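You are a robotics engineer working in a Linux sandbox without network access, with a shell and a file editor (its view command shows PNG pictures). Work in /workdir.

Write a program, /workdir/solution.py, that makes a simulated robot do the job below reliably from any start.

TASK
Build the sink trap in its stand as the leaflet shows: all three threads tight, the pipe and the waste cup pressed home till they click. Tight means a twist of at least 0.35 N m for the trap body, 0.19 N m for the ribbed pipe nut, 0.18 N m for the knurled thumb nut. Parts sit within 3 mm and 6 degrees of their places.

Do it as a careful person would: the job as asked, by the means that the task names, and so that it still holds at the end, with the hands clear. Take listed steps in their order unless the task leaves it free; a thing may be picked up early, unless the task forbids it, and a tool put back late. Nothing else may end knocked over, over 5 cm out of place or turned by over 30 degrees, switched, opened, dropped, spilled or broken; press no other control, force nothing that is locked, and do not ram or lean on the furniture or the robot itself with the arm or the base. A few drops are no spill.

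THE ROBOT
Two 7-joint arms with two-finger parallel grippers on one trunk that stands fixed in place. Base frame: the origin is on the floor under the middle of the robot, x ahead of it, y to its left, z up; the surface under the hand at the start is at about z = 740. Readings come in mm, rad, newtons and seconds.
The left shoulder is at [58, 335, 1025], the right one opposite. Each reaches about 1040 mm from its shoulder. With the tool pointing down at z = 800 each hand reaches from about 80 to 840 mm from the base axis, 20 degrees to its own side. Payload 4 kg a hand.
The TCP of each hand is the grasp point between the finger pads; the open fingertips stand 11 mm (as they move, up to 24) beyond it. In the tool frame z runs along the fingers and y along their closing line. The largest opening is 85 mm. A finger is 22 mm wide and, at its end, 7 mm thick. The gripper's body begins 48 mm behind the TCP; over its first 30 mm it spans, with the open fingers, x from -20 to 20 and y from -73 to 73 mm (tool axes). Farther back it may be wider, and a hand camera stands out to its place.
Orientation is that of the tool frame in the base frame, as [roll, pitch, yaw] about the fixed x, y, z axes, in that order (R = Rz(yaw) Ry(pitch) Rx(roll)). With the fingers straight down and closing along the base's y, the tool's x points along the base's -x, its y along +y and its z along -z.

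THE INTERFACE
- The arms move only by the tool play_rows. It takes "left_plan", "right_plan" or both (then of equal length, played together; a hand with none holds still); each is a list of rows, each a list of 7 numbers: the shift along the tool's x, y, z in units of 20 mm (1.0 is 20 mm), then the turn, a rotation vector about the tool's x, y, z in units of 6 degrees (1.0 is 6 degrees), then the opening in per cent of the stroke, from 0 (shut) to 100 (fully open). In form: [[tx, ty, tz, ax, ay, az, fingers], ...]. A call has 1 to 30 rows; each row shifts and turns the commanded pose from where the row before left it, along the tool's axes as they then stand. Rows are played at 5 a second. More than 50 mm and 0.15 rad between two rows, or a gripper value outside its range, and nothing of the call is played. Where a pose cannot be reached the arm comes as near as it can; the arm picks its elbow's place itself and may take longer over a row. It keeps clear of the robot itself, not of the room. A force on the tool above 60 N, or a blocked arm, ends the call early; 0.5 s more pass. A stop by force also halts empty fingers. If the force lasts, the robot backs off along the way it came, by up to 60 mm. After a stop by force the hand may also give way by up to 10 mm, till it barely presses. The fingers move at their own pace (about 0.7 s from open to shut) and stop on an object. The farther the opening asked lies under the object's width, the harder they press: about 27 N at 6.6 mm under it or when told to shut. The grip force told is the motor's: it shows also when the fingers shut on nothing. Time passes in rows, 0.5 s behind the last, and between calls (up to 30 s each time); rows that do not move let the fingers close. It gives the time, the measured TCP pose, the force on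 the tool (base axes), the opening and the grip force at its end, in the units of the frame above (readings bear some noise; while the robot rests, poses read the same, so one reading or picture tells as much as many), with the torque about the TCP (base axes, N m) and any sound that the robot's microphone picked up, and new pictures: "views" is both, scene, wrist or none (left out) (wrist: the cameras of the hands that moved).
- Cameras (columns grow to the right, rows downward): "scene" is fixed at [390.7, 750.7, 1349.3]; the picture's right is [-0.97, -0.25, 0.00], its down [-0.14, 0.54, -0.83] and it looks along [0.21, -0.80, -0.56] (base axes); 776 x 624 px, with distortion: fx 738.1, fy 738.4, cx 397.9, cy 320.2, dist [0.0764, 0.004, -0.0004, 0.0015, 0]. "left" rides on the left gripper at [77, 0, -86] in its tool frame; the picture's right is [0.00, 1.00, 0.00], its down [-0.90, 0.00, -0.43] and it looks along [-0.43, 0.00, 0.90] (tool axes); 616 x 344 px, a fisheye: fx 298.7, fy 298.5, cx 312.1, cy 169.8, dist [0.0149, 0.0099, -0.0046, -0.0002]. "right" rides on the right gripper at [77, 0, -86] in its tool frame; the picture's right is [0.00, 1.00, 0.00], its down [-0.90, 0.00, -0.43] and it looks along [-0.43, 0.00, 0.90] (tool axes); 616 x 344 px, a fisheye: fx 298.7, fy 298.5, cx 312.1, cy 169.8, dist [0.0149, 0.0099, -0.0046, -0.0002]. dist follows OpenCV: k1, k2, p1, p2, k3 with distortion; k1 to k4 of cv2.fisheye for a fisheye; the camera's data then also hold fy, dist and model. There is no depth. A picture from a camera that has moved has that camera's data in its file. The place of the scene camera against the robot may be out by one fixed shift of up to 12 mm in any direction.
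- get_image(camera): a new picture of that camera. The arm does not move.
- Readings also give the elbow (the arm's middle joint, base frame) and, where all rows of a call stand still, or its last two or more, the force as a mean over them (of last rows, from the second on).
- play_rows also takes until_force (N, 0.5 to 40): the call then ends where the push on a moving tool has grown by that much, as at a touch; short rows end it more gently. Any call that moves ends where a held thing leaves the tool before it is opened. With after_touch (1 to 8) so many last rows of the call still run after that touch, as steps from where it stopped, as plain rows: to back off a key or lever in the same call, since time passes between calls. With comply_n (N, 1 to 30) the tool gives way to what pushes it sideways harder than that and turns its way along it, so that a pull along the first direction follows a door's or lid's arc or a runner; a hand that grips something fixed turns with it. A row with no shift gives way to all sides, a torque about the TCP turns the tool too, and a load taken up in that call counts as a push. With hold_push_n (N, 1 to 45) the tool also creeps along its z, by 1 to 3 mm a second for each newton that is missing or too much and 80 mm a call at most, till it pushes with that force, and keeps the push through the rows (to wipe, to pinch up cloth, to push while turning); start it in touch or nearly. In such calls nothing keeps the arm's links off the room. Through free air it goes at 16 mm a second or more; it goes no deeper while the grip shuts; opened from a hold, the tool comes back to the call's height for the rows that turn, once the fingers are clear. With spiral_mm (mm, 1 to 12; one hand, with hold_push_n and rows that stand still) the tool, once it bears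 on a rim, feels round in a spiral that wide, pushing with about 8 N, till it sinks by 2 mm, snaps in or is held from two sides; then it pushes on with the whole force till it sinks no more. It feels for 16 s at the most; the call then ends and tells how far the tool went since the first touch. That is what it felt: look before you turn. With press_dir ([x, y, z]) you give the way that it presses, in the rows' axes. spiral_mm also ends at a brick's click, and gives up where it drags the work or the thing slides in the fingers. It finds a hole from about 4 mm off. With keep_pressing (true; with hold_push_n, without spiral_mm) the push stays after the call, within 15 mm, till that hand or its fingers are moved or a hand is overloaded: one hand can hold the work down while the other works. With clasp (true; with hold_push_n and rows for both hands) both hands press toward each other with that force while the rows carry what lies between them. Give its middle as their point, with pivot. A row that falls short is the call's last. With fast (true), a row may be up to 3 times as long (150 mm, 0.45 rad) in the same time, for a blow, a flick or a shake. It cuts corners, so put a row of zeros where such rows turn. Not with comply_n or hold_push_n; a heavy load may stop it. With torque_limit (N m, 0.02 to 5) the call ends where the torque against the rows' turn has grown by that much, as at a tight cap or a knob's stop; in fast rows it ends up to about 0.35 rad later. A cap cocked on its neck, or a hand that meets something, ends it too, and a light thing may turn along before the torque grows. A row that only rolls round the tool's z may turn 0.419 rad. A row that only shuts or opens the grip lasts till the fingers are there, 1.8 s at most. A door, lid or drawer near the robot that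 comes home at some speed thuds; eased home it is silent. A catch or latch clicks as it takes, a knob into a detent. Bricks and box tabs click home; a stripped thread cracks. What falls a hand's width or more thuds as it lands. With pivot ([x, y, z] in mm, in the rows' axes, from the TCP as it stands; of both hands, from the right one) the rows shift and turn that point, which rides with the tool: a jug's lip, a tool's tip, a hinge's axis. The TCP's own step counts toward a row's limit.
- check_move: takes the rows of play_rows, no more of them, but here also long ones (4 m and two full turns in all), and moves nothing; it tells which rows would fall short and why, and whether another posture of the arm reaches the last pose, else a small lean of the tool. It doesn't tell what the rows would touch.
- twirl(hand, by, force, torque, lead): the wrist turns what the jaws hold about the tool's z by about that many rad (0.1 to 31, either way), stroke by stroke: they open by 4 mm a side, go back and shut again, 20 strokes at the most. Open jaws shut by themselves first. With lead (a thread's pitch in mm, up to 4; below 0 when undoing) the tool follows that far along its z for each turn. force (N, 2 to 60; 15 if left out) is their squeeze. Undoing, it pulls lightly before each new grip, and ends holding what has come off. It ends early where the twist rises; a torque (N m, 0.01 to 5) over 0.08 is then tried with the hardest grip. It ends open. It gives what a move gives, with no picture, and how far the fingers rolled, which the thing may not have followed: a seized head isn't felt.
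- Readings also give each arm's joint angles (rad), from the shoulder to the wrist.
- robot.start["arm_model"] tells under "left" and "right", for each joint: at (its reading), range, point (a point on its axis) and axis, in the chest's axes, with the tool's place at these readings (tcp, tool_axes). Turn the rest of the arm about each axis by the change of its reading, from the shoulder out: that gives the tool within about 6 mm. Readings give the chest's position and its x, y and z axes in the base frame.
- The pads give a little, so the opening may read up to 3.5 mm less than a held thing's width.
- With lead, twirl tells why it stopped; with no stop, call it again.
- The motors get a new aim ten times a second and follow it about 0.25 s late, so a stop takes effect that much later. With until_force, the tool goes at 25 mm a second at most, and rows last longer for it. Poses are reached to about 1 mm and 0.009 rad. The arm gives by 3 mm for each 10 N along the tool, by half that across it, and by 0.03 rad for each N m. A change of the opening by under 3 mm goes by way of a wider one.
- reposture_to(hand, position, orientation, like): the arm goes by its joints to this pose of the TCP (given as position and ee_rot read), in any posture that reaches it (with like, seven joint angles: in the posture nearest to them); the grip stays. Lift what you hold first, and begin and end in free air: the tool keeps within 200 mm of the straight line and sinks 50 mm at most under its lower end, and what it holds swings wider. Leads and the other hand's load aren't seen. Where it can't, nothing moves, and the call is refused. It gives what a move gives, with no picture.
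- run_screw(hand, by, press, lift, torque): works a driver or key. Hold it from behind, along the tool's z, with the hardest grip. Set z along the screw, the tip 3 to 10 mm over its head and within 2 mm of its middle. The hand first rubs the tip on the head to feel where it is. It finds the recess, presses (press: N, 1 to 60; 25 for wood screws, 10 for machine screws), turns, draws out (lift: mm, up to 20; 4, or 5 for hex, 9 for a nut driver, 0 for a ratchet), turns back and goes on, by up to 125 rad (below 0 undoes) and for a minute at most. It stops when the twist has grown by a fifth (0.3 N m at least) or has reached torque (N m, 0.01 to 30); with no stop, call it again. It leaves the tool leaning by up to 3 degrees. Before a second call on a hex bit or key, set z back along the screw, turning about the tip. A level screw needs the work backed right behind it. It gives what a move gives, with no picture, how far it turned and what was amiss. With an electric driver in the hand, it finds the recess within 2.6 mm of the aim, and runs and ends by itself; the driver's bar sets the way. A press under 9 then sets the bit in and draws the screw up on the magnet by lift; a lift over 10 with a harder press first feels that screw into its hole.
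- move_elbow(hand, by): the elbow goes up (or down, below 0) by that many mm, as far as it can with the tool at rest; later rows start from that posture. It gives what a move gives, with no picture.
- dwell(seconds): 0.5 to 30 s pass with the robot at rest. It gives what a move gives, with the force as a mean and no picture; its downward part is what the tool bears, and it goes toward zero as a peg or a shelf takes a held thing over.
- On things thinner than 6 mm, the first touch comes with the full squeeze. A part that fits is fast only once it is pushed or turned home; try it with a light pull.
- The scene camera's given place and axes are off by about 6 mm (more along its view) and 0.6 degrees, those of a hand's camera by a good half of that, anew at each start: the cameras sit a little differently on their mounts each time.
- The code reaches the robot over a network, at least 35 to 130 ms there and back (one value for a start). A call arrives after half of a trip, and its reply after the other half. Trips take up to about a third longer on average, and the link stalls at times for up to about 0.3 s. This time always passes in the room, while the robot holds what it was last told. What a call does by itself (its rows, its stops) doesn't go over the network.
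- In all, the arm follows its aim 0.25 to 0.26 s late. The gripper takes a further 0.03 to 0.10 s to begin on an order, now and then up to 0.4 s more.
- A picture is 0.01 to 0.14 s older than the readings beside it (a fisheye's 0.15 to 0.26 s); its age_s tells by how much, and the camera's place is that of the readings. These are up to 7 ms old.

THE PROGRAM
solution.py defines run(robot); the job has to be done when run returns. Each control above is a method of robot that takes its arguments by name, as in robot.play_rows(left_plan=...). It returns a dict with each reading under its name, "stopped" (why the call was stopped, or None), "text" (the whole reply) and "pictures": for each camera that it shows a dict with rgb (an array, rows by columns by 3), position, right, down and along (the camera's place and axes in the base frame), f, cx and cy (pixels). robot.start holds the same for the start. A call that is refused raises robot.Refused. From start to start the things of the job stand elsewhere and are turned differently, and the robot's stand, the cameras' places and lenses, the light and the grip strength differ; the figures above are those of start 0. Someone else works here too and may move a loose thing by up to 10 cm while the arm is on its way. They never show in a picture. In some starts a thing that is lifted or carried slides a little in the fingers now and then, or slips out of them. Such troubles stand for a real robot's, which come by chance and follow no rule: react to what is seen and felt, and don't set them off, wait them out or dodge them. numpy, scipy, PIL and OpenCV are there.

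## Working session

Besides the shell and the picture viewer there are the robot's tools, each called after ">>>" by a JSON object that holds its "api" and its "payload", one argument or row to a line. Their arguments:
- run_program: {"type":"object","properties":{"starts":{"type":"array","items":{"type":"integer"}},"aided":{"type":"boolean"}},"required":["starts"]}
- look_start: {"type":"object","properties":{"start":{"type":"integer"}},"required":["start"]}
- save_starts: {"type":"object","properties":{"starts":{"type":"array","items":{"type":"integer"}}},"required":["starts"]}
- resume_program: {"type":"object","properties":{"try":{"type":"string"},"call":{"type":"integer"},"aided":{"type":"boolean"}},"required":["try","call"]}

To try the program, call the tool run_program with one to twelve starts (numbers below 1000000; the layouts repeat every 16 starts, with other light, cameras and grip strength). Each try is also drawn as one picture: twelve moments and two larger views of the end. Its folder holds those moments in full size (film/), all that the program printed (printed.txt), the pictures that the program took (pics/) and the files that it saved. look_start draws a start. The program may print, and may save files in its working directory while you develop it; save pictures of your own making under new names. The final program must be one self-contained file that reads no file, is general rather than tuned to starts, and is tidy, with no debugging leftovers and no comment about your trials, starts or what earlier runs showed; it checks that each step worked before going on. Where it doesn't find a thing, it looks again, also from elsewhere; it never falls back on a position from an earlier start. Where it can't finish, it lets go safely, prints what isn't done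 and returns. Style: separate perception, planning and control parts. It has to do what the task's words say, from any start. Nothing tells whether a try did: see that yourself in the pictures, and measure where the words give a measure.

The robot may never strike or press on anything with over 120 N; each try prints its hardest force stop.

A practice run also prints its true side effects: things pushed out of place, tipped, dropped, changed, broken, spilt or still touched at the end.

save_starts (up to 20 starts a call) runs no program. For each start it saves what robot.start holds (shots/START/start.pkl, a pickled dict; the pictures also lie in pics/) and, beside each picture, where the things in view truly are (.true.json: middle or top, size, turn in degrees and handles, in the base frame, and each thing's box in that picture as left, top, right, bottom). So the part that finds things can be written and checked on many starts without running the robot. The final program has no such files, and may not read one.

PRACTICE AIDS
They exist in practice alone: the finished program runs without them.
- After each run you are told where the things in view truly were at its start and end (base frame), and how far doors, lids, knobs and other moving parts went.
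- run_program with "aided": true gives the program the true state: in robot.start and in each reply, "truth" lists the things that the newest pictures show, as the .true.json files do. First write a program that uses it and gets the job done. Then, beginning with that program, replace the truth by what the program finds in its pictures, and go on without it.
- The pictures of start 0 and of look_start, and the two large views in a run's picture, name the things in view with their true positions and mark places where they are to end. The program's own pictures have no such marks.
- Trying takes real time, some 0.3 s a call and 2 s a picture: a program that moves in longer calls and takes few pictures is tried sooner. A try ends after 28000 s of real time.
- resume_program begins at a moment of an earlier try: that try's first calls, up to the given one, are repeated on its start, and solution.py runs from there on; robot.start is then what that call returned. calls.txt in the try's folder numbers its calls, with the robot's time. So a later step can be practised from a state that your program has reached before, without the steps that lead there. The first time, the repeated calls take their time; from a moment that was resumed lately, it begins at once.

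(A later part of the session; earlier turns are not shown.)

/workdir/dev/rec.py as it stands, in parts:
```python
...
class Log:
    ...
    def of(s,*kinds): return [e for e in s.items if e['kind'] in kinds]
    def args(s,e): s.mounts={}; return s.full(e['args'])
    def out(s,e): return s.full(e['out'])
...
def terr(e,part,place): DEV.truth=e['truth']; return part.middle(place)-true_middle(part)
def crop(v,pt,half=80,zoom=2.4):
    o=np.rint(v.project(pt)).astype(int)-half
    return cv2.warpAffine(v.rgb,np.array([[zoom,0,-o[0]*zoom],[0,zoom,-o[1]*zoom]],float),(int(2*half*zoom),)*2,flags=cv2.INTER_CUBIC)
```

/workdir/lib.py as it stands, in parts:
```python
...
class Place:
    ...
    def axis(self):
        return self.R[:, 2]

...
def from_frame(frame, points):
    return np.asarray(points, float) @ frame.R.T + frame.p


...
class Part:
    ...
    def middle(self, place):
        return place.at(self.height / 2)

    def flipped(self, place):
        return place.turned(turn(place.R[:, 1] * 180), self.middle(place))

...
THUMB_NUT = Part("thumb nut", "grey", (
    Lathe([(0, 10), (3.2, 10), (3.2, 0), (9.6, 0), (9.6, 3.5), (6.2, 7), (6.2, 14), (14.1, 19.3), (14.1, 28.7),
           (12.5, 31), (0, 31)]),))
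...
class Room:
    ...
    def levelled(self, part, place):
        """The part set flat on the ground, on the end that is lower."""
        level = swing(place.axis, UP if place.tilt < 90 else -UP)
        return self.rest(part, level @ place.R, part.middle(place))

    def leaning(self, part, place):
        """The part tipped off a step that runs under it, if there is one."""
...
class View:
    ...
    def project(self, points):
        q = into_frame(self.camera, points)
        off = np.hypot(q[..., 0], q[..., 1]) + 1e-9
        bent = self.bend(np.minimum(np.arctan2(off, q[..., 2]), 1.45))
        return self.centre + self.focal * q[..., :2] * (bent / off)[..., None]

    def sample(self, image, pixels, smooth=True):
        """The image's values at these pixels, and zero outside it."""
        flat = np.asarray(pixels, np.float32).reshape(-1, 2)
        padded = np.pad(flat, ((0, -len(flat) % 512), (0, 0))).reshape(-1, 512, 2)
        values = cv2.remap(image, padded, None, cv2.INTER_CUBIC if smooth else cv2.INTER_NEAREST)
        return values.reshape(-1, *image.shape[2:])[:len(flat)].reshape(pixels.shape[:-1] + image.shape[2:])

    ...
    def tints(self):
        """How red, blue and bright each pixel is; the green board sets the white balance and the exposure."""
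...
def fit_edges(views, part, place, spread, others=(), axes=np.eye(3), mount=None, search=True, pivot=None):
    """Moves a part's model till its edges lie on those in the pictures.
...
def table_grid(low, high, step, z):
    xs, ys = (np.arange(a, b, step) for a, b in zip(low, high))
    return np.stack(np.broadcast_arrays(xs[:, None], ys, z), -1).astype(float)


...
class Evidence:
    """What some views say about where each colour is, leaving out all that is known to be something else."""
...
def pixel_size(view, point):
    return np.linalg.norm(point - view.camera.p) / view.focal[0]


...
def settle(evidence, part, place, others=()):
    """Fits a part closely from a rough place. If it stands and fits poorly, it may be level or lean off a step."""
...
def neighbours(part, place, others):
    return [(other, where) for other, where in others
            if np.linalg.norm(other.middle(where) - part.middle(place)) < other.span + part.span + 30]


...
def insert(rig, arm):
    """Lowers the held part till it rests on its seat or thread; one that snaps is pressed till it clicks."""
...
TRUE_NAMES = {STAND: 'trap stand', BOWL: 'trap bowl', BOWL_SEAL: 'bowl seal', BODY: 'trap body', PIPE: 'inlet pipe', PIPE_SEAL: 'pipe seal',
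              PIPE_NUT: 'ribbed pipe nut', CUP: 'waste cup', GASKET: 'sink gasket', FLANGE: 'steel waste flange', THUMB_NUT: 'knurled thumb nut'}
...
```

```bash
cd /workdir; sed -n 300,600p src/i_job.py
```

```text
    world.add(seal, world.seat(seal))
    rig.fingers(arm, arm.opening + SEALS[seal].loosened)
    rig.wait(0.5)
    let_go(rig, arm, GRIPS[seal].width + 12, back=30)
    report("released", seal, GOES_ON[seal])  #dev


def tamp(rig, arm, part, line, opening):
    """Slides the fingertips down beside the tube that the part is round, and so pushes the part down."""
    world, reach = rig.world, finger_reach(opening)
    place, arm.asked = world.places[part], opening
    over = closing_along(arm, [*place.p[:2], world.top() + 8 + reach], line)
    rig.travel({arm: over.backed(20)})
    rig.align(arm, over)
    rig.feel(arm, over.at_height(part.highest(place) - 3 + reach), force=7, step=2)
    trace("  tamp", part.name, arm.pose.p[2] - reach - part.highest(place), rig.read(arm, "force"), arm.opening)  #dev
    rig.move(arm, over.backed(20))
    report("tamped", part, GOES_ON[part])  #dev


def centre_seal(rig, arm, seal, line):
    """Closes the fingers to the seal's width round the trap's axis, which eases the seal off the rim."""
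    world, widths = rig.world, 2 * seal.radius + np.array([16, 12, 8, 4, -0.5])
    tips = world.rim(seal) - SEALS[seal].centred_at - 4
    low = closing_along(arm, [*world.places[seal].p[:2], tips + finger_reach(widths[0])], line)
    rise, arm.asked = world.top() + 12 - tips, widths[0]
    rig.travel({arm: low.backed(rise + 15)})
    reach_in(rig, arm, low, rise)
    rig.close_in_stages(arm, widths, rise=4)
    trace("  closed", arm.opening, rig.read(arm, "force"), rig.read(arm, "finger_force"))  #dev
    let_go(rig, arm, widths[0], back=rise + 15)
    report("centred", seal, GOES_ON[seal])  #dev


def look_at_seal(rig, arm, seal):
    """Where the seal lies on the trap. One that is not there is taken off the list of what is built."""
    world, pose = rig.world, inspecting_pose(rig.world, arm)
    for yaw in (0, 60, -60):
        view, = rig.look_from({arm: arm.drawn_in(pose.turned(yaw, world.places[seal].p))})
        place = find_seal(view, seal, world.seat(seal), world.rim(seal), world.others(seal))
        if place:
            return place
    world.built.remove(seal)
    del world.places[seal]
    raise Trouble(f"the {seal.name} is not on the trap")


def bed_seal(rig, arm, seal):
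    """Works the seal down till it is seen lying on its seat. One that hangs on the rim has to be laid anew."""
    world = rig.world
    for tries, aslant in enumerate((0, 0, 0, 45, -45, 90, 0)):
        place = look_at_seal(rig, arm, seal)
        off = seal.middle(place) - seal.middle(world.seat(seal))
        if np.linalg.norm(off[:2]) < (3 if seal is PIPE_SEAL else 2.2) and off[2] < 2 and place.tilt < 3.5:
            return
        if place.tilt > 24:
            world.built.remove(seal)
            world.places[seal] = place
            raise Trouble(f"the {seal.name} hangs on the rim")
        line = bearing(off + place.axis * seal.radius) + aslant
        if seal is not PIPE_SEAL:
            centre_seal(rig, arm, seal, line)
        if seal is PIPE_SEAL or tries:
            tamp(rig, arm, seal, line, SEALS[seal].tamping)
    raise Trouble(f"the {seal.name} does not lie flat")


def put_on(rig, part):
    world = rig.world
    if STAND not in world.built:
        set_up_stand(rig)
    arm = next((arm for arm in world.arms if arm.part is part), None)
    if part not in world.built:
        arm = arm or fetch(rig, part)
        (lay_seal if part.is_seal else insert)(rig, arm)
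    if part.is_seal:
        bed_seal(rig, arm or world.right, part)
    report("put on", part, GOES_ON[part])  #dev


# ---------------------------------------------------------------- the job: threads

def hold_tower(rig, part):
    """The left hand takes hold of the bowl or the cup from the side, so that it cannot turn."""
    world, arm = rig.world, rig.world.left
    pose = holding_pose(Place(np.array([*world.places[part].p[:2], world.places[STAND].p[2]]), world.site.R), part)
    go_home(rig, *world.arms)
    rig.fingers(arm, 85)
    rig.reposture(arm, arm.level)
    rig.travel({arm: pose.backed(80).at_height(max(pose.p[2] + 10, 900))})
    rig.travel({arm: pose.backed(80)})
    trace("  holder", rig.read(arm, "joint angles"), rig.read(arm, "elbow"))  #dev
    rig.move(arm, pose.backed(50))
    reach_in(rig, arm, pose, 50)
    rig.fingers(arm, 0)
    trace("  holding", arm.opening, rig.read(arm, "force"))  #dev
    if abs(arm.opening - GRIPS[part].width) > 3.5:
        raise Trouble(f"the {part.name} is not held well")


def release_tower(rig):
    arm = rig.world.left
    let_go(rig, arm, 85, back=80)
    rig.travel({arm: arm.pose.at_height(max(arm.pose.p[2], 900))})
    go_home(rig, arm)


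def grip_built(rig, arm, part, grip, yaw):
    """Grips a part of the trap from above."""
    world = rig.world
    pose = Pose(world.places[part].at(grip.height - grip.depth + finger_reach(grip.width)), yaw)
    rise = world.top() + 12 + finger_reach(grip.width) - pose.p[2]
    arm.asked = grip.width + 16
    rig.travel({arm: pose.backed(rise)})
    reach_in(rig, arm, pose, rise)
    shut_on(rig, arm, grip)


def grip_barrel(rig, arm):
    """Grips the body's barrel to both sides of its outlet."""
    world = rig.world
    look_at_tower(rig, arm, inspecting_pose(world, arm), BODY)
    first = arm.above(world.places[BODY].p, FIRST_TWIST).yaw
    grip_built(rig, arm, BODY, BARREL, first - (first - world.places[BODY].yaw) % 180)


def leave_tower(rig, arm):
    """Lets go of the trap and rises clear of it."""
    let_go(rig, arm, arm.opening + 16, back=rig.world.top() + 45 - arm.pose.p[2])


def shut_on(rig, arm, grip):
    rig.fingers(arm, 0)
    trace("  shut", arm.opening, rig.read(arm, "finger_force"), rig.read(arm, "force"), rig.read(arm, "moment"), rig.sounds)  #dev
    if abs(arm.opening - grip.width) > 3.5:
        raise Trouble("the part to be turned is not between the fingers")


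def wind_back(rig, arm, part):
    """Opens, turns back to the start of a stroke and grips again."""
    start = arm.above([*rig.world.places[part].p[:2], arm.pose.p[2]], FIRST_TWIST)
    rig.fingers(arm, GRIPS[part].width + 13)
    rig.roll(arm, arm.pose.yaw - start.yaw, pace=22)
    rig.align(arm, start, within=0.6)
    shut_on(rig, arm, GRIPS[part])


def stroke(rig, arm, part, angle, pace, limit):
    """One clockwise stroke with a light push. Returns whether the twist reached the limit."""
    world, thread = rig.world, THREADS[part]
    angle = min(angle, rig.turning_room(arm))
    height = arm.pose.p[2]  #dev
    turned, stiff = rig.roll(arm, angle, pace, hold_push_n=3, torque_limit=limit)
    place = world.places[part].turned(turn(-UP * turned), world.places[part].p)
    world.places[part] = place.moved(UP * max(-thread.pitch * turned / 360, world.seat(part).p[2] - place.p[2]))
    trace("  stroke %.0f/%.0f" % (turned, angle), stiff, "dz %.1f" % (arm.pose.p[2] - height), rig.read(arm, "force"), rig.read(arm, "moment"), arm.opening, rig.sounds, truly(part))  #dev
    return stiff


def run_down(rig, arm, part):
    """Spins the part down its thread, to just short of where it stiffens."""
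    world, thread, stiff, stalls = rig.world, THREADS[part], False, 0
    grip_built(rig, arm, part, GRIPS[part], arm.above(world.places[part].p, FIRST_TWIST).yaw)
    while world.turning_left(part) > thread.ramp + 35 and stalls < 2:
        if stiff or rig.turning_room(arm) < 30:
            wind_back(rig, arm, part)
        stiff = stroke(rig, arm, part, world.turning_left(part) - thread.ramp - 25, 12, 0.7 * thread.tight)
        stalls += stiff


def twist_home(rig, arm, part):
    """Turns the part slowly, each time with a fresh grip, till the twist reaches its limit. Returns whether it did."""
    for _ in range(8):
        if part is BODY:
            leave_tower(rig, arm)
            grip_barrel(rig, arm)
        else:
            wind_back(rig, arm, part)
        if stroke(rig, arm, part, 90, 3, THREADS[part].limit):
            return True
    return False


def tighten(rig, part):
    """The left hand holds the trap while the right one screws the part down till it is tight."""
    world, arm = rig.world, rig.world.right
    hold_tower(rig, CUP if part is THUMB_NUT else BOWL)
    look_at_tower(rig, arm, inspecting_pose(world, arm), PIPE if part is PIPE_NUT else part)
    run_down(rig, arm, part)
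    tight = twist_home(rig, arm, part)
    leave_tower(rig, arm)
    release_tower(rig)
    trace("  turning left %.0f" % world.turning_left(part))  #dev
    if not tight:
        raise Trouble(f"the {part.name} does not come tight")
    if world.turning_left(part) > 270:
        raise Trouble(f"the {part.name} binds before it is down")
    world.places[part] = replace(world.places[part], p=world.seat(part).p)


def aim_outlet(rig):
    """Turns the trap in its stand till the outlet lies along it, as the leaflet shows."""
    world, arm = rig.world, rig.world.right
    for _ in range(4):
        pose = outlet_pose(world, arm)
        view = look_at_tower(rig, arm, pose, BODY)
        stand = find_upright(view, STAND, world.places[STAND], world.others(STAND)) or world.places[STAND]
        world.places[STAND] = replace(world.places[STAND], R=stand.R)
        error = wrap(world.places[BODY].yaw - stand.yaw, 180)
        trace("outlet off by %.1f" % error, truly(BODY), truly(STAND))  #dev
        if abs(error) < 2.5:
            return
        top = world.built[-1]
        grip_built(rig, arm, top, GRIPS[top], arm.above(stand.p, 180 - error / 2).yaw)
        turned, _ = rig.roll(arm, error, pace=6)
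        leave_tower(rig, arm)
        world.places[BODY] = world.places[BODY].turned(turn(-UP * turned), world.places[BODY].p)
    raise Trouble("the outlet does not stay along the stand")


def press_tower(rig):
    """Presses on the finished trap, which takes both snaps home and tells its height."""
    world, arm = rig.world, rig.world.right
    look_at_tower(rig, arm, inspecting_pose(world, arm), THUMB_NUT)
    arm.asked = 6.0
    top = arm.above(world.places[THUMB_NUT].at(THUMB_NUT.height + finger_reach(arm.asked)))
    rig.travel({arm: top.backed(14)})
    rig.feel(arm, top.backed(-8), force=9, step=1)
    gap = arm.pose.p[2] - top.p[2]
    trace("pressed %.1f" % gap, rig.read(arm, "force"), rig.sounds)  #dev
    rig.move(arm, top.backed(30))
    arm.asked = 85.0
    if gap > 3:
        raise Trouble("the trap stands higher than it should")


# ---------------------------------------------------------------- the job

def steps():
    """The leaflet's steps: what each is to achieve, the function that does it, and its arguments."""
    yield "find the parts", take_stock, ()
    yield "set up the stand", set_up_stand, ()
    for part in PARTS[1:]:
        yield f"put on the {part.name}", put_on, (part,)
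        if part in THREADS:
            yield f"tighten the {part.name}", tighten, (part,)
        if part in (BODY, THUMB_NUT):
            yield "turn the outlet along the stand", aim_outlet, ()
    yield "press the snaps home", press_tower, ()


def recover(rig):
    """Frees hands that grip the trap and takes the empty ones clear, so that a step can be tried again."""
    world = rig.world
    rig.wait(2)
    for arm in (world.right, world.left):
        if arm.part is None:
            with suppress(Trouble, rig.robot.Refused):
                let_go(rig, arm, arm.opening + 16, back=70 if effort(arm.pose, arm.home) > 15 else 0)
                go_home(rig, arm)


def attempt(rig, aim, step, arguments):
    """Tries a step a few times. Returns whether it worked."""
    for _ in range(7):
        try:
            trace("==", aim)  #dev
            step(rig, *arguments)
            return True
        except (Trouble, rig.robot.Refused) as trouble:
            print(f"While trying to {aim}: {trouble}.")
            recover(rig)
    return False


def stand_clear(rig):
    empty_hands(rig)
    go_home(rig, *rig.world.arms)


def run(robot):
    rig, todo = Rig(robot, World()), list(steps())
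    while todo and attempt(rig, *todo[0]):
        todo.pop(0)
    attempt(rig, "take the hands clear", stand_clear, ())
    print("Not done: " + "; ".join(aim for aim, _, _ in todo) if todo else "The trap is built.")
```

```bash
cd /workdir; cat dev/tr.sh; ls runs | tail -14; grep -n -B14 -A12 "blocked" runs/048_start98/trace.txt | cut -c1-260 | head -80; cat dev/rec.py
```

```text
# tr.sh run from to [pattern]
awk -v a=${2:-0} -v b=${3:-99999} '($1+0>=a && $1+0<=b) || $1 !~ /^[0-9]+$/' /workdir/runs/$1/trace.txt | grep -v "'taken'" | grep -vE "> (put on|lined up|tamped|released) (stand|bowl L|trap body L.*z8[12].-88|inlet pipe L.*z8[56].-9[34]|waste cup L.*z92.-9[67])" | grep -E "${4:-.}" | sed -E 's/([0-9]\.[0-9])[0-9]{3,}/\1/g; s/  +/ /g; s/\[ /[/g; s/ \]/]/g' | cut -c1-${W:-190}
047_start92
047_start95
048_start100
048_start101
048_start103
048_start104
048_start105
048_start106
048_start107
048_start109
048_start110
048_start96
048_start97
048_start98
282-1020 #593   > lifted thumb nut L([ 670.1 -111.6  813.5] t179.6 y180) err [ 1.   0.4 -0. ] T(669 -112 z782-813 t180 y-110)
283-1020 #594 set down thumb nut P([ 670.1 -229.9  774.7] y-270 l[ 0. 40.])
284-1027 #596   elbow right [ 16.1 120.2  41.6] -> [ 0.5 13.7 -1.1] room 186
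285-1028 #598   in hand thumb nut [-0.  -0.4 -0.3] [-0.2 -0.3  0. ] edges 0.38 -> 0.38
286-1028 #599 set down thumb nut P([ 669.7 -229.6  774.4] y-270 l[ 0. 40.])
287-1033 #601   touched [-0.   1.5 -0.9]
288-1035 #603   > set down thumb nut L([ 670.  -233.6  756.8] t78.0 y-92) err [-0.9  6.6  0. ] T(671 -225 z738-782 t78 y-176)
289-1035 #603 grasp thumb nut None
290-1042 #609 grasp thumb nut ('right', P([ 670.2 -202.4  776.7] y-90 l[ -0. -26.]), 52, 44.5)
291-1051 #614   again thumb nut L([ 672.4 -235.6  759.3] t79.2 y-86) a450 s0.24 e0.46
292-1051 #614   > close thumb nut L([ 672.4 -235.6  759.3] t79.2 y-86) err [1.6 4.7 2.2] T(671 -225 z738-782 t78 y-176)
293-1066 #626   gripped thumb nut 27.9 23.8 [-0.8  0.4 -1.1] [ 0.6 -0.1 -0.8]
294-1067 #627   > lifted thumb nut L([ 672.7 -234.8  795.3] t79.3 y-87) err [-0.1  4.4  2.2] T(673 -224 z775-818 t78 y-176)
295-1067 #628 set down thumb nut P([ 670.  -212.1  781.8] y-90 l[ 0. 52.])
296:1071 #629   ! ['the right upper arm leant on something, up to 38 N', 'hardest press of base, trunk or arm so far: 31 N', 'stops so far: 1', 'stopped in row 14 (right hand): the arm was blocked (upper arm on something outside); the commanded pose is now the
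297:1071 #629 PRINT While trying to put on the thumb nut: a move was stopped: stopped in row 14 (right hand): the arm was blocked (upper arm on something outside); the commanded pose is now the measured one.
298-1074 #630   ! ['hardest press of base, trunk or arm so far: 31 N', 'stops so far: 1']
299-1075 #631   ! ['hardest press of base, trunk or arm so far: 31 N', 'stops so far: 1']
300-1076 #632   ! ['hardest press of base, trunk or arm so far: 31 N', 'stops so far: 1']
301-1076 #632 == put on the thumb nut
302-1078 #633   ! ['hardest press of base, trunk or arm so far: 31 N', 'stops so far: 1']
303-1078 #633   elbow right [ 12.9 147.2  66. ] -> [ 6.5 52.9  5.9] room 152
304-1079 #634   ! ['hardest press of base, trunk or arm so far: 31 N', 'stops so far: 1']
305-1081 #635   ! ['hardest press of base, trunk or arm so far: 31 N', 'stops so far: 1']
306-1083 #636   ! ['hardest press of base, trunk or arm so far: 31 N', 'stops so far: 1']
307-1083 #637   in hand thumb nut [-0.   0.  -0.1] [-0.  0. -0.] edges 0.29 -> 0.29
308-1083 #637   upright waste flange [-0.7 -0.6 -0.1] yaw 0.0 edges 0.71/104
309-1083 #637   > tower waste flange L([561.5  -0.9 960. ] t0.0 y30) err [ 1.5 -1.9  0.5] T(560 1 z960-975 t0 y38)
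import sys,pickle; sys.path[:0]=['/workdir','/workdir/dev']
import lib; from lib import *
from data import overlay,mont
np.set_printoptions(precision=1,suppress=True,linewidth=220)
class Log:
    def __init__(s,run):
        s.run=run; s.items=[]; s.pics={}
        with open(f'/workdir/runs/{run}/log.pkl','rb') as f:
            while True:
                try: e=pickle.load(f)
                except EOFError: break
                if e['kind']=='picture': s.pics[e['number']]=e
                else: s.items.append(e)
    def of(s,*kinds): return [e for e in s.items if e['kind'] in kinds]
    def args(s,e): s.mounts={}; return s.full(e['args'])
    def out(s,e): return s.full(e['out'])
    def full(s,x):
        if isinstance(x,tuple):
            k=x[0]
            if k=='part': return part_named(x[1])
            if k=='place': return Place(x[1],x[2])
            if k=='pose': return Pose(*x[1:])
            if k=='room': return Room(x[1],*map(s.full,x[2:]))
            if k=='view':
                p=s.pics[x[1]]; m=s.mounts.setdefault(x[5],Mount()); m.set(x[2]); v=View(dict(p['data'],rgb=cv2.imdecode(p['png'],1)),m,s.full(x[3]),x[4]); v.number=x[1]; v.camera_name=x[5]; return v
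            if k=='world':
                w=World(); w.room=s.full(x[2]); w.places=dict(map(tuple,s.full(x[3]))); w.built=s.full(x[4]); w.site=s.full(x[5])
                for a,d in zip(w.arms,x[1]): a.pose,a.opening,a.asked,a.part,a.hold=s.full(d[2]),d[3],d[4],s.full(d[5]),s.full(d[6])
                return w
        if isinstance(x,list): return [s.full(y) for y in x]
        return x
def label(im,t):
    im=np.ascontiguousarray(im); cv2.putText(im,t,(3,14),0,.45,(0,0,0),3); cv2.putText(im,t,(3,14),0,.45,(255,255,0),1); return im
def tru(e,part): DEV.truth=e['truth']; return truly(part)
def terr(e,part,place): DEV.truth=e['truth']; return part.middle(place)-true_middle(part)
def crop(v,pt,half=80,zoom=2.4):
    o=np.rint(v.project(pt)).astype(int)-half
    return cv2.warpAffine(v.rgb,np.array([[zoom,0,-o[0]*zoom],[0,zoom,-o[1]*zoom]],float),(int(2*half*zoom),)*2,flags=cv2.INTER_CUBIC)
```

```bash
cd /workdir; grep -h "thumb" runs/048_start*/trace.txt | grep -E "again|in hand|close|lifted" | cut -c1-220 | head -100
```

```text
 820 #448   again thumb nut L([ 540.6 -368.9  747.9] t1.2 y0) a1387 s0.78 e0.80
 820 #448   > close thumb nut L([ 540.6 -369.2  747. ] t0.0 y0) err [-0.4 -1.2  0.5] T(541 -368 z747-778 t0 y70)
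 827 #452   > lifted thumb nut L([ 540.3 -370.3  782.8] t0.3 y0) err [-0.7 -0.2  0.3] T(541 -370 z783-814 t1 y69)
 831 #455   in hand thumb nut [-0.3  0.3  0.1] [-0.  -0.6 -0. ] edges 0.70 -> 0.70
 796 #430   again thumb nut L([535.  -15.7 746.7] t2.1 y0) a1537 s0.87 e0.86
 796 #430   > close thumb nut L([535.8 -15.3 747. ] t0.0 y0) err [ 1.8 -0.3  0.5] T(534 -15 z747-778 t0 y-167)
 805 #436   > lifted thumb nut L([535.8 -14.2 782.7] t0.1 y0) err [0.8 0.8 0.2] T(535 -15 z783-814 t1 y-167)
 808 #438   in hand thumb nut [ 0.   0.5 -0. ] [-0.2  0.1  0. ] edges 0.65 -> 0.65
 786 #452   again thumb nut L([ 814.5 -283.3  750.1] t77.1 y2) a1086 s0.76 e0.79
 786 #452   > close thumb nut L([ 814.5 -283.3  750.1] t77.1 y2) err [-2.4 -0.3  0.6] T(832 -283 z731-775 t78 y83)
 799 #461   > lifted thumb nut L([ 813.4 -283.1  783.6] t77.3 y4) err [-2.4 -0.1  1. ] T(831 -283 z765-808 t78 y83)
 810 #466   in hand thumb nut [ 0.1 -0.3  2.8] [0.  2.1 0. ] edges 0.41 -> 0.41
 830 #480   again thumb nut L([ 669.1 -375.5  755.4] t76.3 y97) a338 s0.18 e0.73
 830 #480   > close thumb nut L([ 669.1 -375.5  755.4] t76.3 y97) err [-1.8 -0.5 -1. ] T(671 -360 z738-782 t78 y173)
 839 #488   > lifted thumb nut L([ 667.5 -376.9  789.8] t76.1 y98) err [-0.4 -0.9 -1.5] T(668 -361 z773-816 t78 y173)
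 843 #491   in hand thumb nut [-0.3  0.5 -0.1] [-0.3 -0.6 -0. ] edges 0.36 -> 0.36
 854 #500   again thumb nut L([ 670.2 -359.6  747. ] t2.3 y92) a1365 s0.76 e0.83
 854 #500   > close thumb nut L([ 670.2 -359.6  747. ] t2.3 y92) err [-1.2 -0.1  0.5] T(671 -360 z747-778 t0 y152)
 867 #509   > lifted thumb nut L([ 670.1 -359.2  780.9] t2.2 y92) err [-0.3  0.3 -0.6] T(670 -360 z781-812 t0 y153)
 909 #538   again thumb nut L([ 538.1 -298.   746.9] t2.0 y0) a1358 s0.76 e0.79
 909 #538   > close thumb nut L([ 538.8 -297.8  747. ] t0.0 y0) err [-1.2  0.2  0.5] T(540 -298 z747-778 t0 y-173)
 920 #547   > lifted thumb nut L([ 538.6 -297.4  781.8] t0.0 y-0) err [-1.4 -0.4  0.3] T(540 -297 z782-813 t0 y-173)
 923 #549   in hand thumb nut [ 0.1 -0.5  0.9] [ 0.3 -0.2 -0. ] edges 0.63 -> 0.63
 951 #553   again thumb nut L([ 796.1 -126.8  747.1] t1.6 y-0) a1656 s0.95 e0.86
 951 #553   > close thumb nut L([ 795.4 -126.6  747. ] t0.0 y-0) err [-0.6 -0.6  0.5] T(796 -126 z747-778 t0 y13)
 960 #558   > lifted thumb nut L([ 794.9 -126.4  780.7] t0.4 y-0) err [-1.2 -0.4  0.2] T(796 -126 z781-812 t1 y13)
 963 #560   in hand thumb nut [-0.2  0.2  0.7] [-0.1 -0.5  0. ] edges 0.59 -> 0.59
 903 #531   again thumb nut L([ 780.3 -244.6  748. ] t2.6 y-0) a1538 s0.88 e0.88
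 903 #531   > close thumb nut L([ 780.7 -243.8  747. ] t0.0 y0) err [-0.3 -0.8  0.5] T(781 -243 z747-778 t0 y-25)
 916 #540   > lifted thumb nut L([ 779.9 -244.5  782.6] t0.2 y0) err [-1.  -0.5 -0.9] T(781 -244 z783-814 t1 y-25)
 921 #543   in hand thumb nut [0.  0.3 0.7] [-0.  -0.1  0. ] edges 0.64 -> 0.64
 763 #423   again thumb nut L([445.2  -3.7 740.6] t5.7 y-0) a979 s0.56 e0.68
 763 #423   > close thumb nut L([445.2  -3.7 740.6] t5.7 y-0) err [1.4 0.2 0. ] T(445 -3 z740-771 t0 y139)
 768 #427   again thumb nut L([445.5  -3.1 740.2] t3.9 y-0) a894 s0.49 e0.70
 768 #427   > close thumb nut L([445.5  -3.1 740.2] t3.9 y-0) err [ 1.3  0.6 -0.3] T(445 -3 z740-771 t0 y139)
 776 #432   > lifted thumb nut L([445.   -3.2 775.5] t4.2 y-0) err [ 1.   1.4 -0. ] T(445 -4 z775-806 t0 y140)
 831 #466   again thumb nut L([493.4 -23.6 737.5] t8.0 y0) a1211 s0.73 e0.71
 831 #466   > close thumb nut L([493.4 -23.6 737.5] t8.0 y0) err [ 1.3 -0.2 -6.1] T(490 -24 z739-779 t154 y0)
 838 #470   > lifted thumb nut L([492.9 -23.2 772.8] t7.9 y0) err [ 1.9  0.2 -6.8] T(489 -24 z775-815 t154 y0)
 891 #510   again thumb nut L([380.5  85.  770.9] t179.2 y-180) a-120 s-0.08 e0.56
 891 #510   > close thumb nut L([380.4  84.9 771. ] t180.0 y-180) err [ 0.4 -0.1  0.5] T(380 85 z740-771 t180 y56)
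 904 #522   > lifted thumb nut L([380.1  84.8 804.8] t179.6 y-180) err [ 0.2 -0.1  0.3] T(380 85 z774-805 t180 y56)
 908 #525   in hand thumb nut [-0.1  0.4  1.2] [0.1 0.2 0. ] edges 0.44 -> 0.44
 927 #537   again thumb nut L([401.4 103.3 755.2] t89.1 y149) a-638 s-0.35 e0.35
 942 #546   again thumb nut L([402.4  96.9 748.4] t71.4 y94) a-330 s-0.17 e0.45
 942 #546   > close thumb nut L([402.4  96.9 748.4] t71.4 y94) err [ 1.4 -1.3  0.3] T(406 112 z734-772 t78 y-157)
 952 #553   > lifted thumb nut L([402.1  97.2 782.7] t71.4 y94) err [ 1.2 -1.  -0.4] T(406 112 z768-807 t78 y-158)
 957 #555   in hand thumb nut [-0.   0.1  0.4] [-0.  -0.3 -0. ] edges 0.34 -> 0.34
 966 #563   again thumb nut L([409.4 139.3 739. ] t7.7 y158) a760 s0.43 e0.58
 966 #563   > close thumb nut L([409.4 139.3 739. ] t7.7 y158) err [ 0.1  0.4 -1.7] T(410 137 z740-771 t0 y-42)
 977 #570   > lifted thumb nut L([410.3 139.5 774.1] t7.7 y159) err [ 0.1  0.5 -1.6] T(411 137 z775-806 t0 y-42)
 980 #572   in hand thumb nut [-7.7 -0.1 -0.4] [  0.  -17.8  -0. ] edges 0.53 -> 0.70
 991 #582   in hand thumb nut [ 0.3 -0.   0.5] [0.  0.5 0. ] edges 0.51 -> 0.51
1000 #590   in hand thumb nut [0.1 0.1 0.1] [-0.   0.2 -0. ] edges 0.54 -> 0.54
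1011 #600   in hand thumb nut [0.3 0.1 0.2] [-0.   0.5  0. ] edges 0.50 -> 0.50
1018 #607   in hand thumb nut [-0.   0.1 -0.4] [-0.   0.1  0. ] edges 0.53 -> 0.53
1029 #617   in hand thumb nut [ 0.1 -0.1  0.1] [ 0.   0.2 -0. ] edges 0.54 -> 0.54
1040 #624   in hand thumb nut [-0.1 -0.  -0.5] [ 0.  -0.1  0. ] edges 0.50 -> 0.50
1059 #638   again thumb nut L([417.8  94.1 739.7] t0.7 y157) a935 s0.53 e0.53
1059 #638   > close thumb nut L([418.1  93.9 740. ] t0.0 y157) err [ 2.1 -0.1 -0.5] T(416 94 z740-771 t0 y-45)
1068 #645   > lifted thumb nut L([418.1  94.6 775.1] t0.2 y157) err [ 1.1 -0.4 -0.4] T(417 95 z775-806 t0 y-45)
1071 #647   in hand thumb nut [-0.3  0.1 -0. ] [ 0.  -0.6 -0. ] edges 0.66 -> 0.66
 952 #543   again thumb nut L([ 659.9 -202.9  747.8] t2.8 y-0) a1364 s0.77 e0.82
 952 #543   > close thumb nut L([ 659.9 -202.9  747.8] t2.8 y-0) err [1.4 0.7 1.3] T(659 -203 z747-778 t0 y101)
 961 #547   > lifted thumb nut L([ 659.9 -202.1  783.3] t2.7 y-0) err [1.4 0.4 0.8] T(659 -202 z782-813 t0 y101)
 964 #549   in hand thumb nut [0.4 0.  1.1] [ 0.1  0.8 -0. ] edges 0.73 -> 0.73
 779 #458   again thumb nut L([ 390.8 -196.4  771.2] t178.1 y-180) a798 s0.61 e0.72
 779 #458   > close thumb nut L([ 390.8 -196.4  771.2] t178.1 y-180) err [-0.9  0.2  0.7] T(392 -197 z740-771 t180 y-59)
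 793 #472   > lifted thumb nut L([ 390.6 -196.2  805.6] t178.3 y180) err [-0.2  0.4  0.1] T(391 -197 z775-806 t179 y-60)
 800 #476   in hand thumb nut [0.5 0.5 1.7] [ 0.1 -1.1  0. ] edges 0.51 -> 0.51
 817 #490   again thumb nut L([ 381.9 -178.3  750.1] t76.5 y-146) a759 s0.45 e0.62
 817 #490   > close thumb nut L([ 381.9 -178.3  750.1] t76.5 y-146) err [-0.6 -0.2  0.8] T(375 -165 z734-772 t78 y82)
 828 #500   > lifted thumb nut L([ 381.4 -179.5  783.2] t76.7 y-146) err [-0.1  0.6  0.8] T(374 -167 z767-806 t77 y77)
 834 #503   in hand thumb nut [-0.   0.3  0.2] [-0.2 -0.   0. ] edges 0.67 -> 0.67
 850 #514   again thumb nut L([389.2 -99.9 739.8] t0.7 y158) a1258 s0.70 e0.63
 850 #514   > close thumb nut L([389.3 -99.6 740. ] t0.0 y158) err [-0.7  0.4 -0.5] T(390 -100 z740-771 t0 y38)
 860 #521   > lifted thumb nut L([ 389.8 -100.5  773.7] t0.3 y158) err [-0.2 -0.6  0.2] T(390 -100 z774-805 t0 y38)
 863 #523   in hand thumb nut [-0.1 -0.5  0.8] [ 0.2 -0.3 -0. ] edges 0.72 -> 0.72
 850 #470   again thumb nut L([393.3  96.7 771.1] t177.8 y-180) a17 s0.01 e0.63
 850 #470   > close thumb nut L([392.8  96.2 771. ] t180.0 y-180) err [-1.2  0.2  0.5] T(394 96 z740-771 t180 y-122)
 858 #478   > lifted thumb nut L([393.5  96.5 806.2] t179.9 y180) err [-0.5 -0.5 -0.3] T(394 97 z775-806 t180 y-123)
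 868 #482   in hand thumb nut [ 0.1  0.2 -0. ] [-0.  -0.6  0. ] edges 0.67 -> 0.67
 887 #495   again thumb nut L([382.2 157.4 751.9] t86.5 y-33) a340 s0.22 e0.33
 901 #504   again thumb nut L([380.1 160.8 747.1] t73.2 y-127) a881 s0.52 e0.53
 901 #504   > close thumb nut L([380.1 160.8 747.1] t73.2 y-127) err [-0.2  0.8 -1.5] T(373 147 z734-772 t78 y-156)
 911 #512   > lifted thumb nut L([380.5 159.9 782.1] t72.9 y-126) err [ 0.2  1.  -1.3] T(373 146 z769-807 t78 y-157)
 918 #516   in hand thumb nut [-0.   0.2 -1.3] [-0.1  0.7  0. ] edges 0.59 -> 0.59
 935 #527   again thumb nut L([330.6  79.9 740.1] t2.5 y128) a1111 s0.62 e0.58
 935 #527   > close thumb nut L([331.   79.2 740. ] t0.0 y128) err [ 0.   0.2 -0.5] T(331 79 z740-771 t0 y120)
 942 #532   > lifted thumb nut L([333.5  79.6 775.5] t0.2 y128) err [ 0.4 -0.4  0. ] T(333 80 z775-806 t0 y120)
 945 #534   in hand thumb nut [-0.4 -0.4 -0.3] [ 0.2 -0.8 -0. ] edges 0.71 -> 0.71
 886 #482   again thumb nut L([780.9   2.8 747.5] t5.2 y0) a1590 s0.92 e0.77
 886 #482   > close thumb nut L([780.9   2.8 747.5] t5.2 y0) err [-1.1  0.9  1. ] T(783 1 z747-778 t0 y110)
 899 #488   again thumb nut L([779.8   2.  749.1] t6.3 y-0) a1623 s0.93 e0.83
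 899 #488   > close thumb nut L([779.8   2.  749.1] t6.3 y-0) err [-1.6  0.7  2.5] T(783 1 z747-778 t0 y110)
 917 #493   again thumb nut L([780.9   1.6 748.4] t3.1 y-0) a1609 s0.93 e0.85
 917 #493   > close thumb nut L([782.    1.5 747. ] t0.0 y-0) err [-1.   0.5  0.5] T(783 1 z747-778 t0 y110)
 930 #500   > lifted thumb nut L([782.4   0.7 779.7] t0.2 y-0) err [-0.6  0.7  0.2] T(783 0 z780-811 t0 y110)
 934 #502   in hand thumb nut [-0.1  0.   0.5] [-0.  -0.3  0. ] edges 0.69 -> 0.69
 944 #510   again thumb nut L([668.9 159.9 747.1] t2.5 y-0) a865 s0.48 e0.63
```

```bash
cd /workdir; cat dev/ed.py; cat > w/v1.py <<'EOF'
import sys; sys.path.insert(0,'/workdir/dev')
from rec import *
import glob,os
runs=sorted(os.path.basename(os.path.dirname(p)) for p in glob.glob('/workdir/runs/04[78]_*/log.pkl'))[int(sys.argv[1])::2]
for run in runs:
    L=Log(run)
    for e in L.of('find_again'):
        if e['args'][2][1] not in ('thumb nut','pipe nut','waste flange'): continue
        views,room,part,place,others=L.args(e); out=L.out(e)
        t=e['truth'].get(TRUE_NAMES[part])
        if out is None or not t: continue
        if abs(out.axis[2])<0.85: continue
        if abs(out.tilt-t['tilt'])<1.0: continue
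        near=neighbours(part,place,others)
        free=fit_edges(views,part,out,[.3]*6,near,search=False)
        flat=room.levelled(part,out)
        fit=fit_edges(views,part,flat,(2,2,.2,.2,.2,.1),near,search=False)
        fit2=fit_edges(views,part,flat,(2,2,.2,.2,.2,.1),near,search=True)
        print(run,e['call'],part.name,'true t%d'%t['tilt'],'seen t%.1f e%.2f'%(out.tilt,free.edges),terr(e,part,out),'flat e%.2f %.2f'%(fit.edges,fit2.edges),terr(e,part,fit.place),'d%.1f'%np.linalg.norm(flat.p-out.p),'step' if room.leaning(part,out) else '',flush=True)
EOF
export OMP_NUM_THREADS=1; python3 w/v1.py 0 > w/v1a.txt & python3 w/v1.py 1 > w/v1b.txt; wait; cat w/v1a.txt w/v1b.txt
```

```text
def sub(path,a,b,n=1):
    path='/workdir/src/'+{'a':'a_head','c':'c_geom','d':'d_parts','e':'e_view','f':'f_find','g':'g_plan','h':'h_control','i':'i_job'}[path]+'.py' if len(path)==1 else path
    s=open(path).read(); assert a in s,(path,a); open(path,'w').write(s.replace(a,b) if n==0 else s.replace(a,b,n))
def func(path,name,new):
    """replace a top-level function (or method, by indent of new) by new text"""
    import re
    path='/workdir/src/'+{'a':'a_head','c':'c_geom','d':'d_parts','e':'e_view','f':'f_find','g':'g_plan','h':'h_control','i':'i_job'}[path]+'.py'
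    L=open(path).read().split('\n'); ks=[k for k,l in enumerate(L) if re.match(r'\s*(def|class) %s[(:]'%name,l)]; assert len(ks)==1,(name,ks)
    k=ks[0]; ind=len(L[k])-len(L[k].lstrip()); j=k+1
    while j<len(L) and (not L[j].strip() or len(L[j])-len(L[j].lstrip())>ind): j+=1
    while not L[j-1].strip(): j-=1
    if not new:
        while j<len(L) and not L[j].strip(): j+=1
    L[k:j]=new.strip('\n').split('\n') if new else []
    open(path,'w').write('\n'.join(L))
048_start103 500 thumb nut true t0 seen t2.3 e0.82 [-1.2 -0.1  0.5] flat e0.76 0.76 [-1.3 -0.3  0.5] d0.6 
048_start107 355 pipe nut true t17 seen t19.2 e0.85 [ 0.4  0.7 -0.1] flat e0.45 0.46 [1.5 0.8 0.6] d3.2 step
048_start107 361 pipe nut true t17 seen t19.7 e0.68 [ 0.4  0.9 -0.5] flat e0.39 0.40 [1.1 1.3 0.6] d3.3 step
048_start107 543 thumb nut true t0 seen t2.8 e0.82 [1.4 0.7 1.3] flat e0.77 0.77 [1.2 0.9 0.5] d1.1 
047_start91 162 waste flange true t0 seen t4.0 e0.76 [ 2.  -1.   0.6] flat e0.68 0.68 [ 2.1 -1.2  0.5] d0.5 step
047_start95 118 thumb nut true t90 seen t0.0 e0.49 [0.4 0.1 1.5] flat e0.49 0.49 [0.3 0.1 1.5] d0.0 
048_start101 410 waste flange true t0 seen t1.9 e0.77 [ 2.1 -1.2 -1. ] flat e0.73 0.73 [ 2.1 -1.3 -0.6] d0.6 
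048_start106 423 thumb nut true t0 seen t5.7 e0.67 [1.4 0.2 0. ] flat e0.64 0.64 [ 1.8  0.5 -0.5] d1.7 
048_start106 427 thumb nut true t0 seen t3.9 e0.70 [ 1.3  0.6 -0.3] flat e0.66 0.66 [ 1.7  0.7 -0.5] d1.1 
048_start106 466 thumb nut true t154 seen t8.0 e0.70 [ 1.3 -0.2 -6.1] flat e0.37 0.41 [-0.2 -0.1  3.5] d9.7 step
048_start106 563 thumb nut true t0 seen t7.7 e0.58 [ 0.1  0.4 -1.7] flat e0.54 0.55 [ 0.9 -0.7 -0.5] d2.3 
048_start109 458 thumb nut true t180 seen t178.1 e0.72 [-0.9  0.2  0.7] flat e0.65 0.65 [-1.   0.4  0.5] d0.5 
048_start96 482 thumb nut true t0 seen t5.2 e0.76 [-1.1  0.9  1. ] flat e0.72 0.72 [-0.5  0.3  0.5] d1.5 
048_start96 488 thumb nut true t0 seen t6.3 e0.83 [-1.6  0.7  2.5] flat e0.68 0.68 [-0.5  0.5  0.5] d2.7 
048_start96 510 thumb nut true t0 seen t2.5 e0.62 [-0.5 -0.2  0.6] flat e0.58 0.58 [-0.3 -0.2  0.5] d0.7 
048_start98 535 thumb nut true t0 seen t2.7 e0.84 [ 1.7 -0.8  1.7] flat e0.80 0.80 [ 1.6 -0.7  0.5] d1.4 
```

```bash
cd /workdir; cat > w/v2.py <<'EOF'
import sys; sys.path.insert(0,'/workdir/dev')
from rec import *
L=Log('048_start106')
for e in L.of('find_again'):
    if e['call']!=466: continue
    views,room,part,place,others=L.args(e); out=L.out(e)
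    print(place,out,e['truth'][TRUE_NAMES[part]],room.middle)
    ev=Evidence(views,room,others); near=neighbours(part,place,others)
    for g in (place,part.flipped(place),part.flipped(out)):
        print(settle(ev,part,g,near))
        l=room.leaning(part,g); print(' lean',l, l and settle(ev,part,l,near))
    cv2.imwrite('w/o.png',np.hstack([crop(v,part.middle(out),50,4) for v in views])[...,::-1])
EOF
python3 w/v2.py; sh dev/tr.sh 048_start106 770 900
```

```text
L([490.4 -24.1 738.4] t0.3 y0) L([493.4 -23.6 737.5] t8.0 y0) {'name': 'knurled thumb nut', 'centre': [490.0, -24.0, 759.0], 'size': [28.0, 28.0, 31.0], 'yaw': 0.0, 'tilt': 154, 'foot_top_z': [739.0, 779.0]} [655.8  59.8]
L([493.4 -23.6 737.5] t8.0 y0) a1211 s0.73 e0.71
 lean L([489.1 -22.9 741. ] t6.0 y0) L([491.1 -22.6 739.5] t5.9 y0) a1149 s0.69 e0.65
L([491.9 -24.3 777.9] t176.8 y180) a833 s0.76 e0.49
 lean L([494.  -24.1 773.1] t166.0 y-180) L([486.1 -25.7 775. ] t160.9 y180) a823 s0.79 e0.61
L([491.  -24.5 772.1] t169.5 y-180) a847 s0.79 e0.54
 lean L([496.1 -24.2 773.3] t162.0 y-180) L([492.  -24.3 777.8] t176.9 y179) a830 s0.76 e0.49
 775 #431 gripped thumb nut 28.2 29.1 [0.1 0.2 0.] [0.4 0.2 -0.8]
 776 #432 > lifted thumb nut L([445. -3.2 775.5] t4.2 y-0) err [1. 1.4 -0.] T(445 -4 z775-806 t0 y140)
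 778 #433 ! ['heard: thud', 'stopped in row 9 (right hand): the held thing left the tool; the commanded pose is now the measured one']
 778 #433 PRINT While trying to put on the thumb nut: the thumb nut left the fingers.
 788 #439 == put on the thumb nut
 817 #462 found thumb nut L([490.4 -24.1 738.4] t0.3 y0) a1891 s0.48 e0.59
 817 #462 > located thumb nut L([490.4 -24.1 738.4] t0.3 y0) err [0.3 -0.1 -5.1] T(490 -24 z739-779 t154 y0)
 817 #462 grasp thumb nut ('left', P([490.2 -24. 779.4] y-0 l[0. -0.]), 0, 44.5)
 831 #466 again thumb nut L([493.4 -23.6 737.5] t8.0 y0) a1211 s0.73 e0.71
 831 #466 > close thumb nut L([493.4 -23.6 737.5] t8.0 y0) err [1.3 -0.2 -6.1] T(490 -24 z739-779 t154 y0)
 837 #469 gripped thumb nut 27.5 28.9 [-0.3 -0.4 0.2] [-0.6 0.4 0.2]
 838 #470 > lifted thumb nut L([492.9 -23.2 772.8] t7.9 y0) err [1.9 0.2 -6.8] T(489 -24 z775-815 t154 y0)
 842 #471 ! ['stopped in row 14 (left hand): the held thing left the tool; the commanded pose is now the measured one']
 842 #471 PRINT While trying to put on the thumb nut: the thumb nut left the fingers.
 852 #477 == put on the thumb nut
 868 #489 elbow right [-7.6 74.3 8.5] -> [-2.3 20.4 1.3] room 181
 883 #501 found thumb nut L([380.6 85.2 772.] t178.7 y-180) a1403 s0.54 e0.64
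 883 #501 > located thumb nut L([380.6 85.2 772.] t178.7 y-180) err [1. 0.1 1.5] T(380 85 z740-771 t180 y56)
 883 #501 grasp thumb nut None
 883 #506 grasp thumb nut ('left', P([386.7 91.2 768.2] y225 l[-26. -27.]), 142, 44.5)
 891 #510 again thumb nut L([380.5 85. 770.9] t179.2 y-180) a-120 s-0.08 e0.56
 891 #510 > close thumb nut L([380.4 84.9 771.] t180.0 y-180) err [0.4 -0.1 0.5] T(380 85 z740-771 t180 y56)
```

View /workdir/w/o.png

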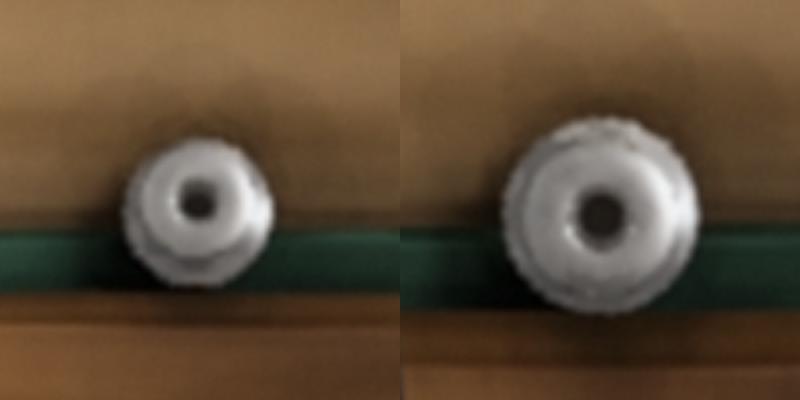

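```bash
cd /workdir; cat > w/v3.py <<'EOF'
import sys; sys.path.insert(0,'/workdir/dev')
from rec import *
import glob,os
def hole(views,place):
    top=THUMB_NUT.height if place.tilt<90 else 0
    disc=from_frame(place,table_grid((-5,-5),(5.1,5.1),1.0,top).reshape(-1,3)); out=[]
    for v in views:
        px=v.project(disc)
        if v.sample(v.usable,px,False).all():
            l=v.sample(v.tints[2],px); out.append((np.percentile(l,75)-np.percentile(l,4),pixel_size(v,place.p)))
    return out
runs=sorted(os.path.basename(os.path.dirname(p)) for p in glob.glob('/workdir/runs/0[34][78]_*/log.pkl'))
for run in runs:
  try:
    L=Log(run)
    for e in L.of('find_again'):
        if e['args'][2][1]!='thumb nut': continue
        views,room,part,place,others=L.args(e); out=L.out(e)
        t=e['truth'].get(TRUE_NAMES[part])
        if out is None or not t or abs(out.axis[2])<0.85: continue
        print(run,e['call'],'true',t['tilt'],'seen %.0f'%out.tilt,' '.join('%.2f'%a for a,b in hole(views,out)))
  except Exception as x: print(run,'ERR',repr(x)[:60])
EOF
python3 w/v3.py | sort -k4 -n
```

```text
037_start64 552 true 0 seen 0 0.03 0.04
037_start66 449 true 0 seen 5 0.03 0.05
037_start67 456 true 0 seen 3 0.11 0.15
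037_start70 463 true 0 seen 0 0.03 0.04
037_start72 476 true 0 seen 0 0.04 0.08
037_start73 482 true 0 seen 3 0.06 0.10
037_start76 481 true 0 seen 4 0.04 0.07
037_start78 470 true 0 seen 0 0.21 0.05
037_start79 527 true 0 seen 0 0.18 0.26
047_start83 193 true 0 seen 0 0.14 0.22
047_start83 276 true 0 seen 0 0.26 0.17
047_start95 188 true 0 seen 0 0.06 0.09
047_start95 78 true 0 seen 0 0.05 0.04
048_start100 448 true 0 seen 0 0.09 0.13
048_start101 430 true 0 seen 0 0.05 0.04
048_start103 500 true 0 seen 2 0.08 0.11
048_start103 538 true 0 seen 0 0.13 0.22
048_start104 553 true 0 seen 0 0.04 0.07
048_start105 531 true 0 seen 0 0.07 0.12
048_start106 423 true 0 seen 6 0.06 0.08
048_start106 427 true 0 seen 4 0.02 0.02
048_start106 563 true 0 seen 8 0.28 0.29
048_start106 638 true 0 seen 0 0.25 0.32
048_start107 543 true 0 seen 3 0.03 0.04
048_start109 514 true 0 seen 0 0.06 0.08
048_start110 527 true 0 seen 0 0.27 0.19
048_start96 482 true 0 seen 5 0.07 0.14
048_start96 488 true 0 seen 6 0.05 0.11
048_start96 493 true 0 seen 0 0.06 0.16
048_start96 510 true 0 seen 2 0.31 0.25
048_start97 432 true 0 seen 0 0.02 0.03
048_start98 496 true 0 seen 0 0.04 0.07
048_start98 535 true 0 seen 3 0.04 0.05
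047_start95 118 true 90 seen 0 0.64 0.45
048_start106 466 true 154 seen 8 1.36 1.39
037_start78 426 true 180 seen 180 1.07 1.08
047_start83 227 true 180 seen 180 1.69 1.66
048_start106 510 true 180 seen 180 1.05 0.88
048_start109 458 true 180 seen 178 1.12 1.17
048_start110 470 true 180 seen 180 0.87 0.84
048_start98 579 true 180 seen 180 0.97 1.29
```

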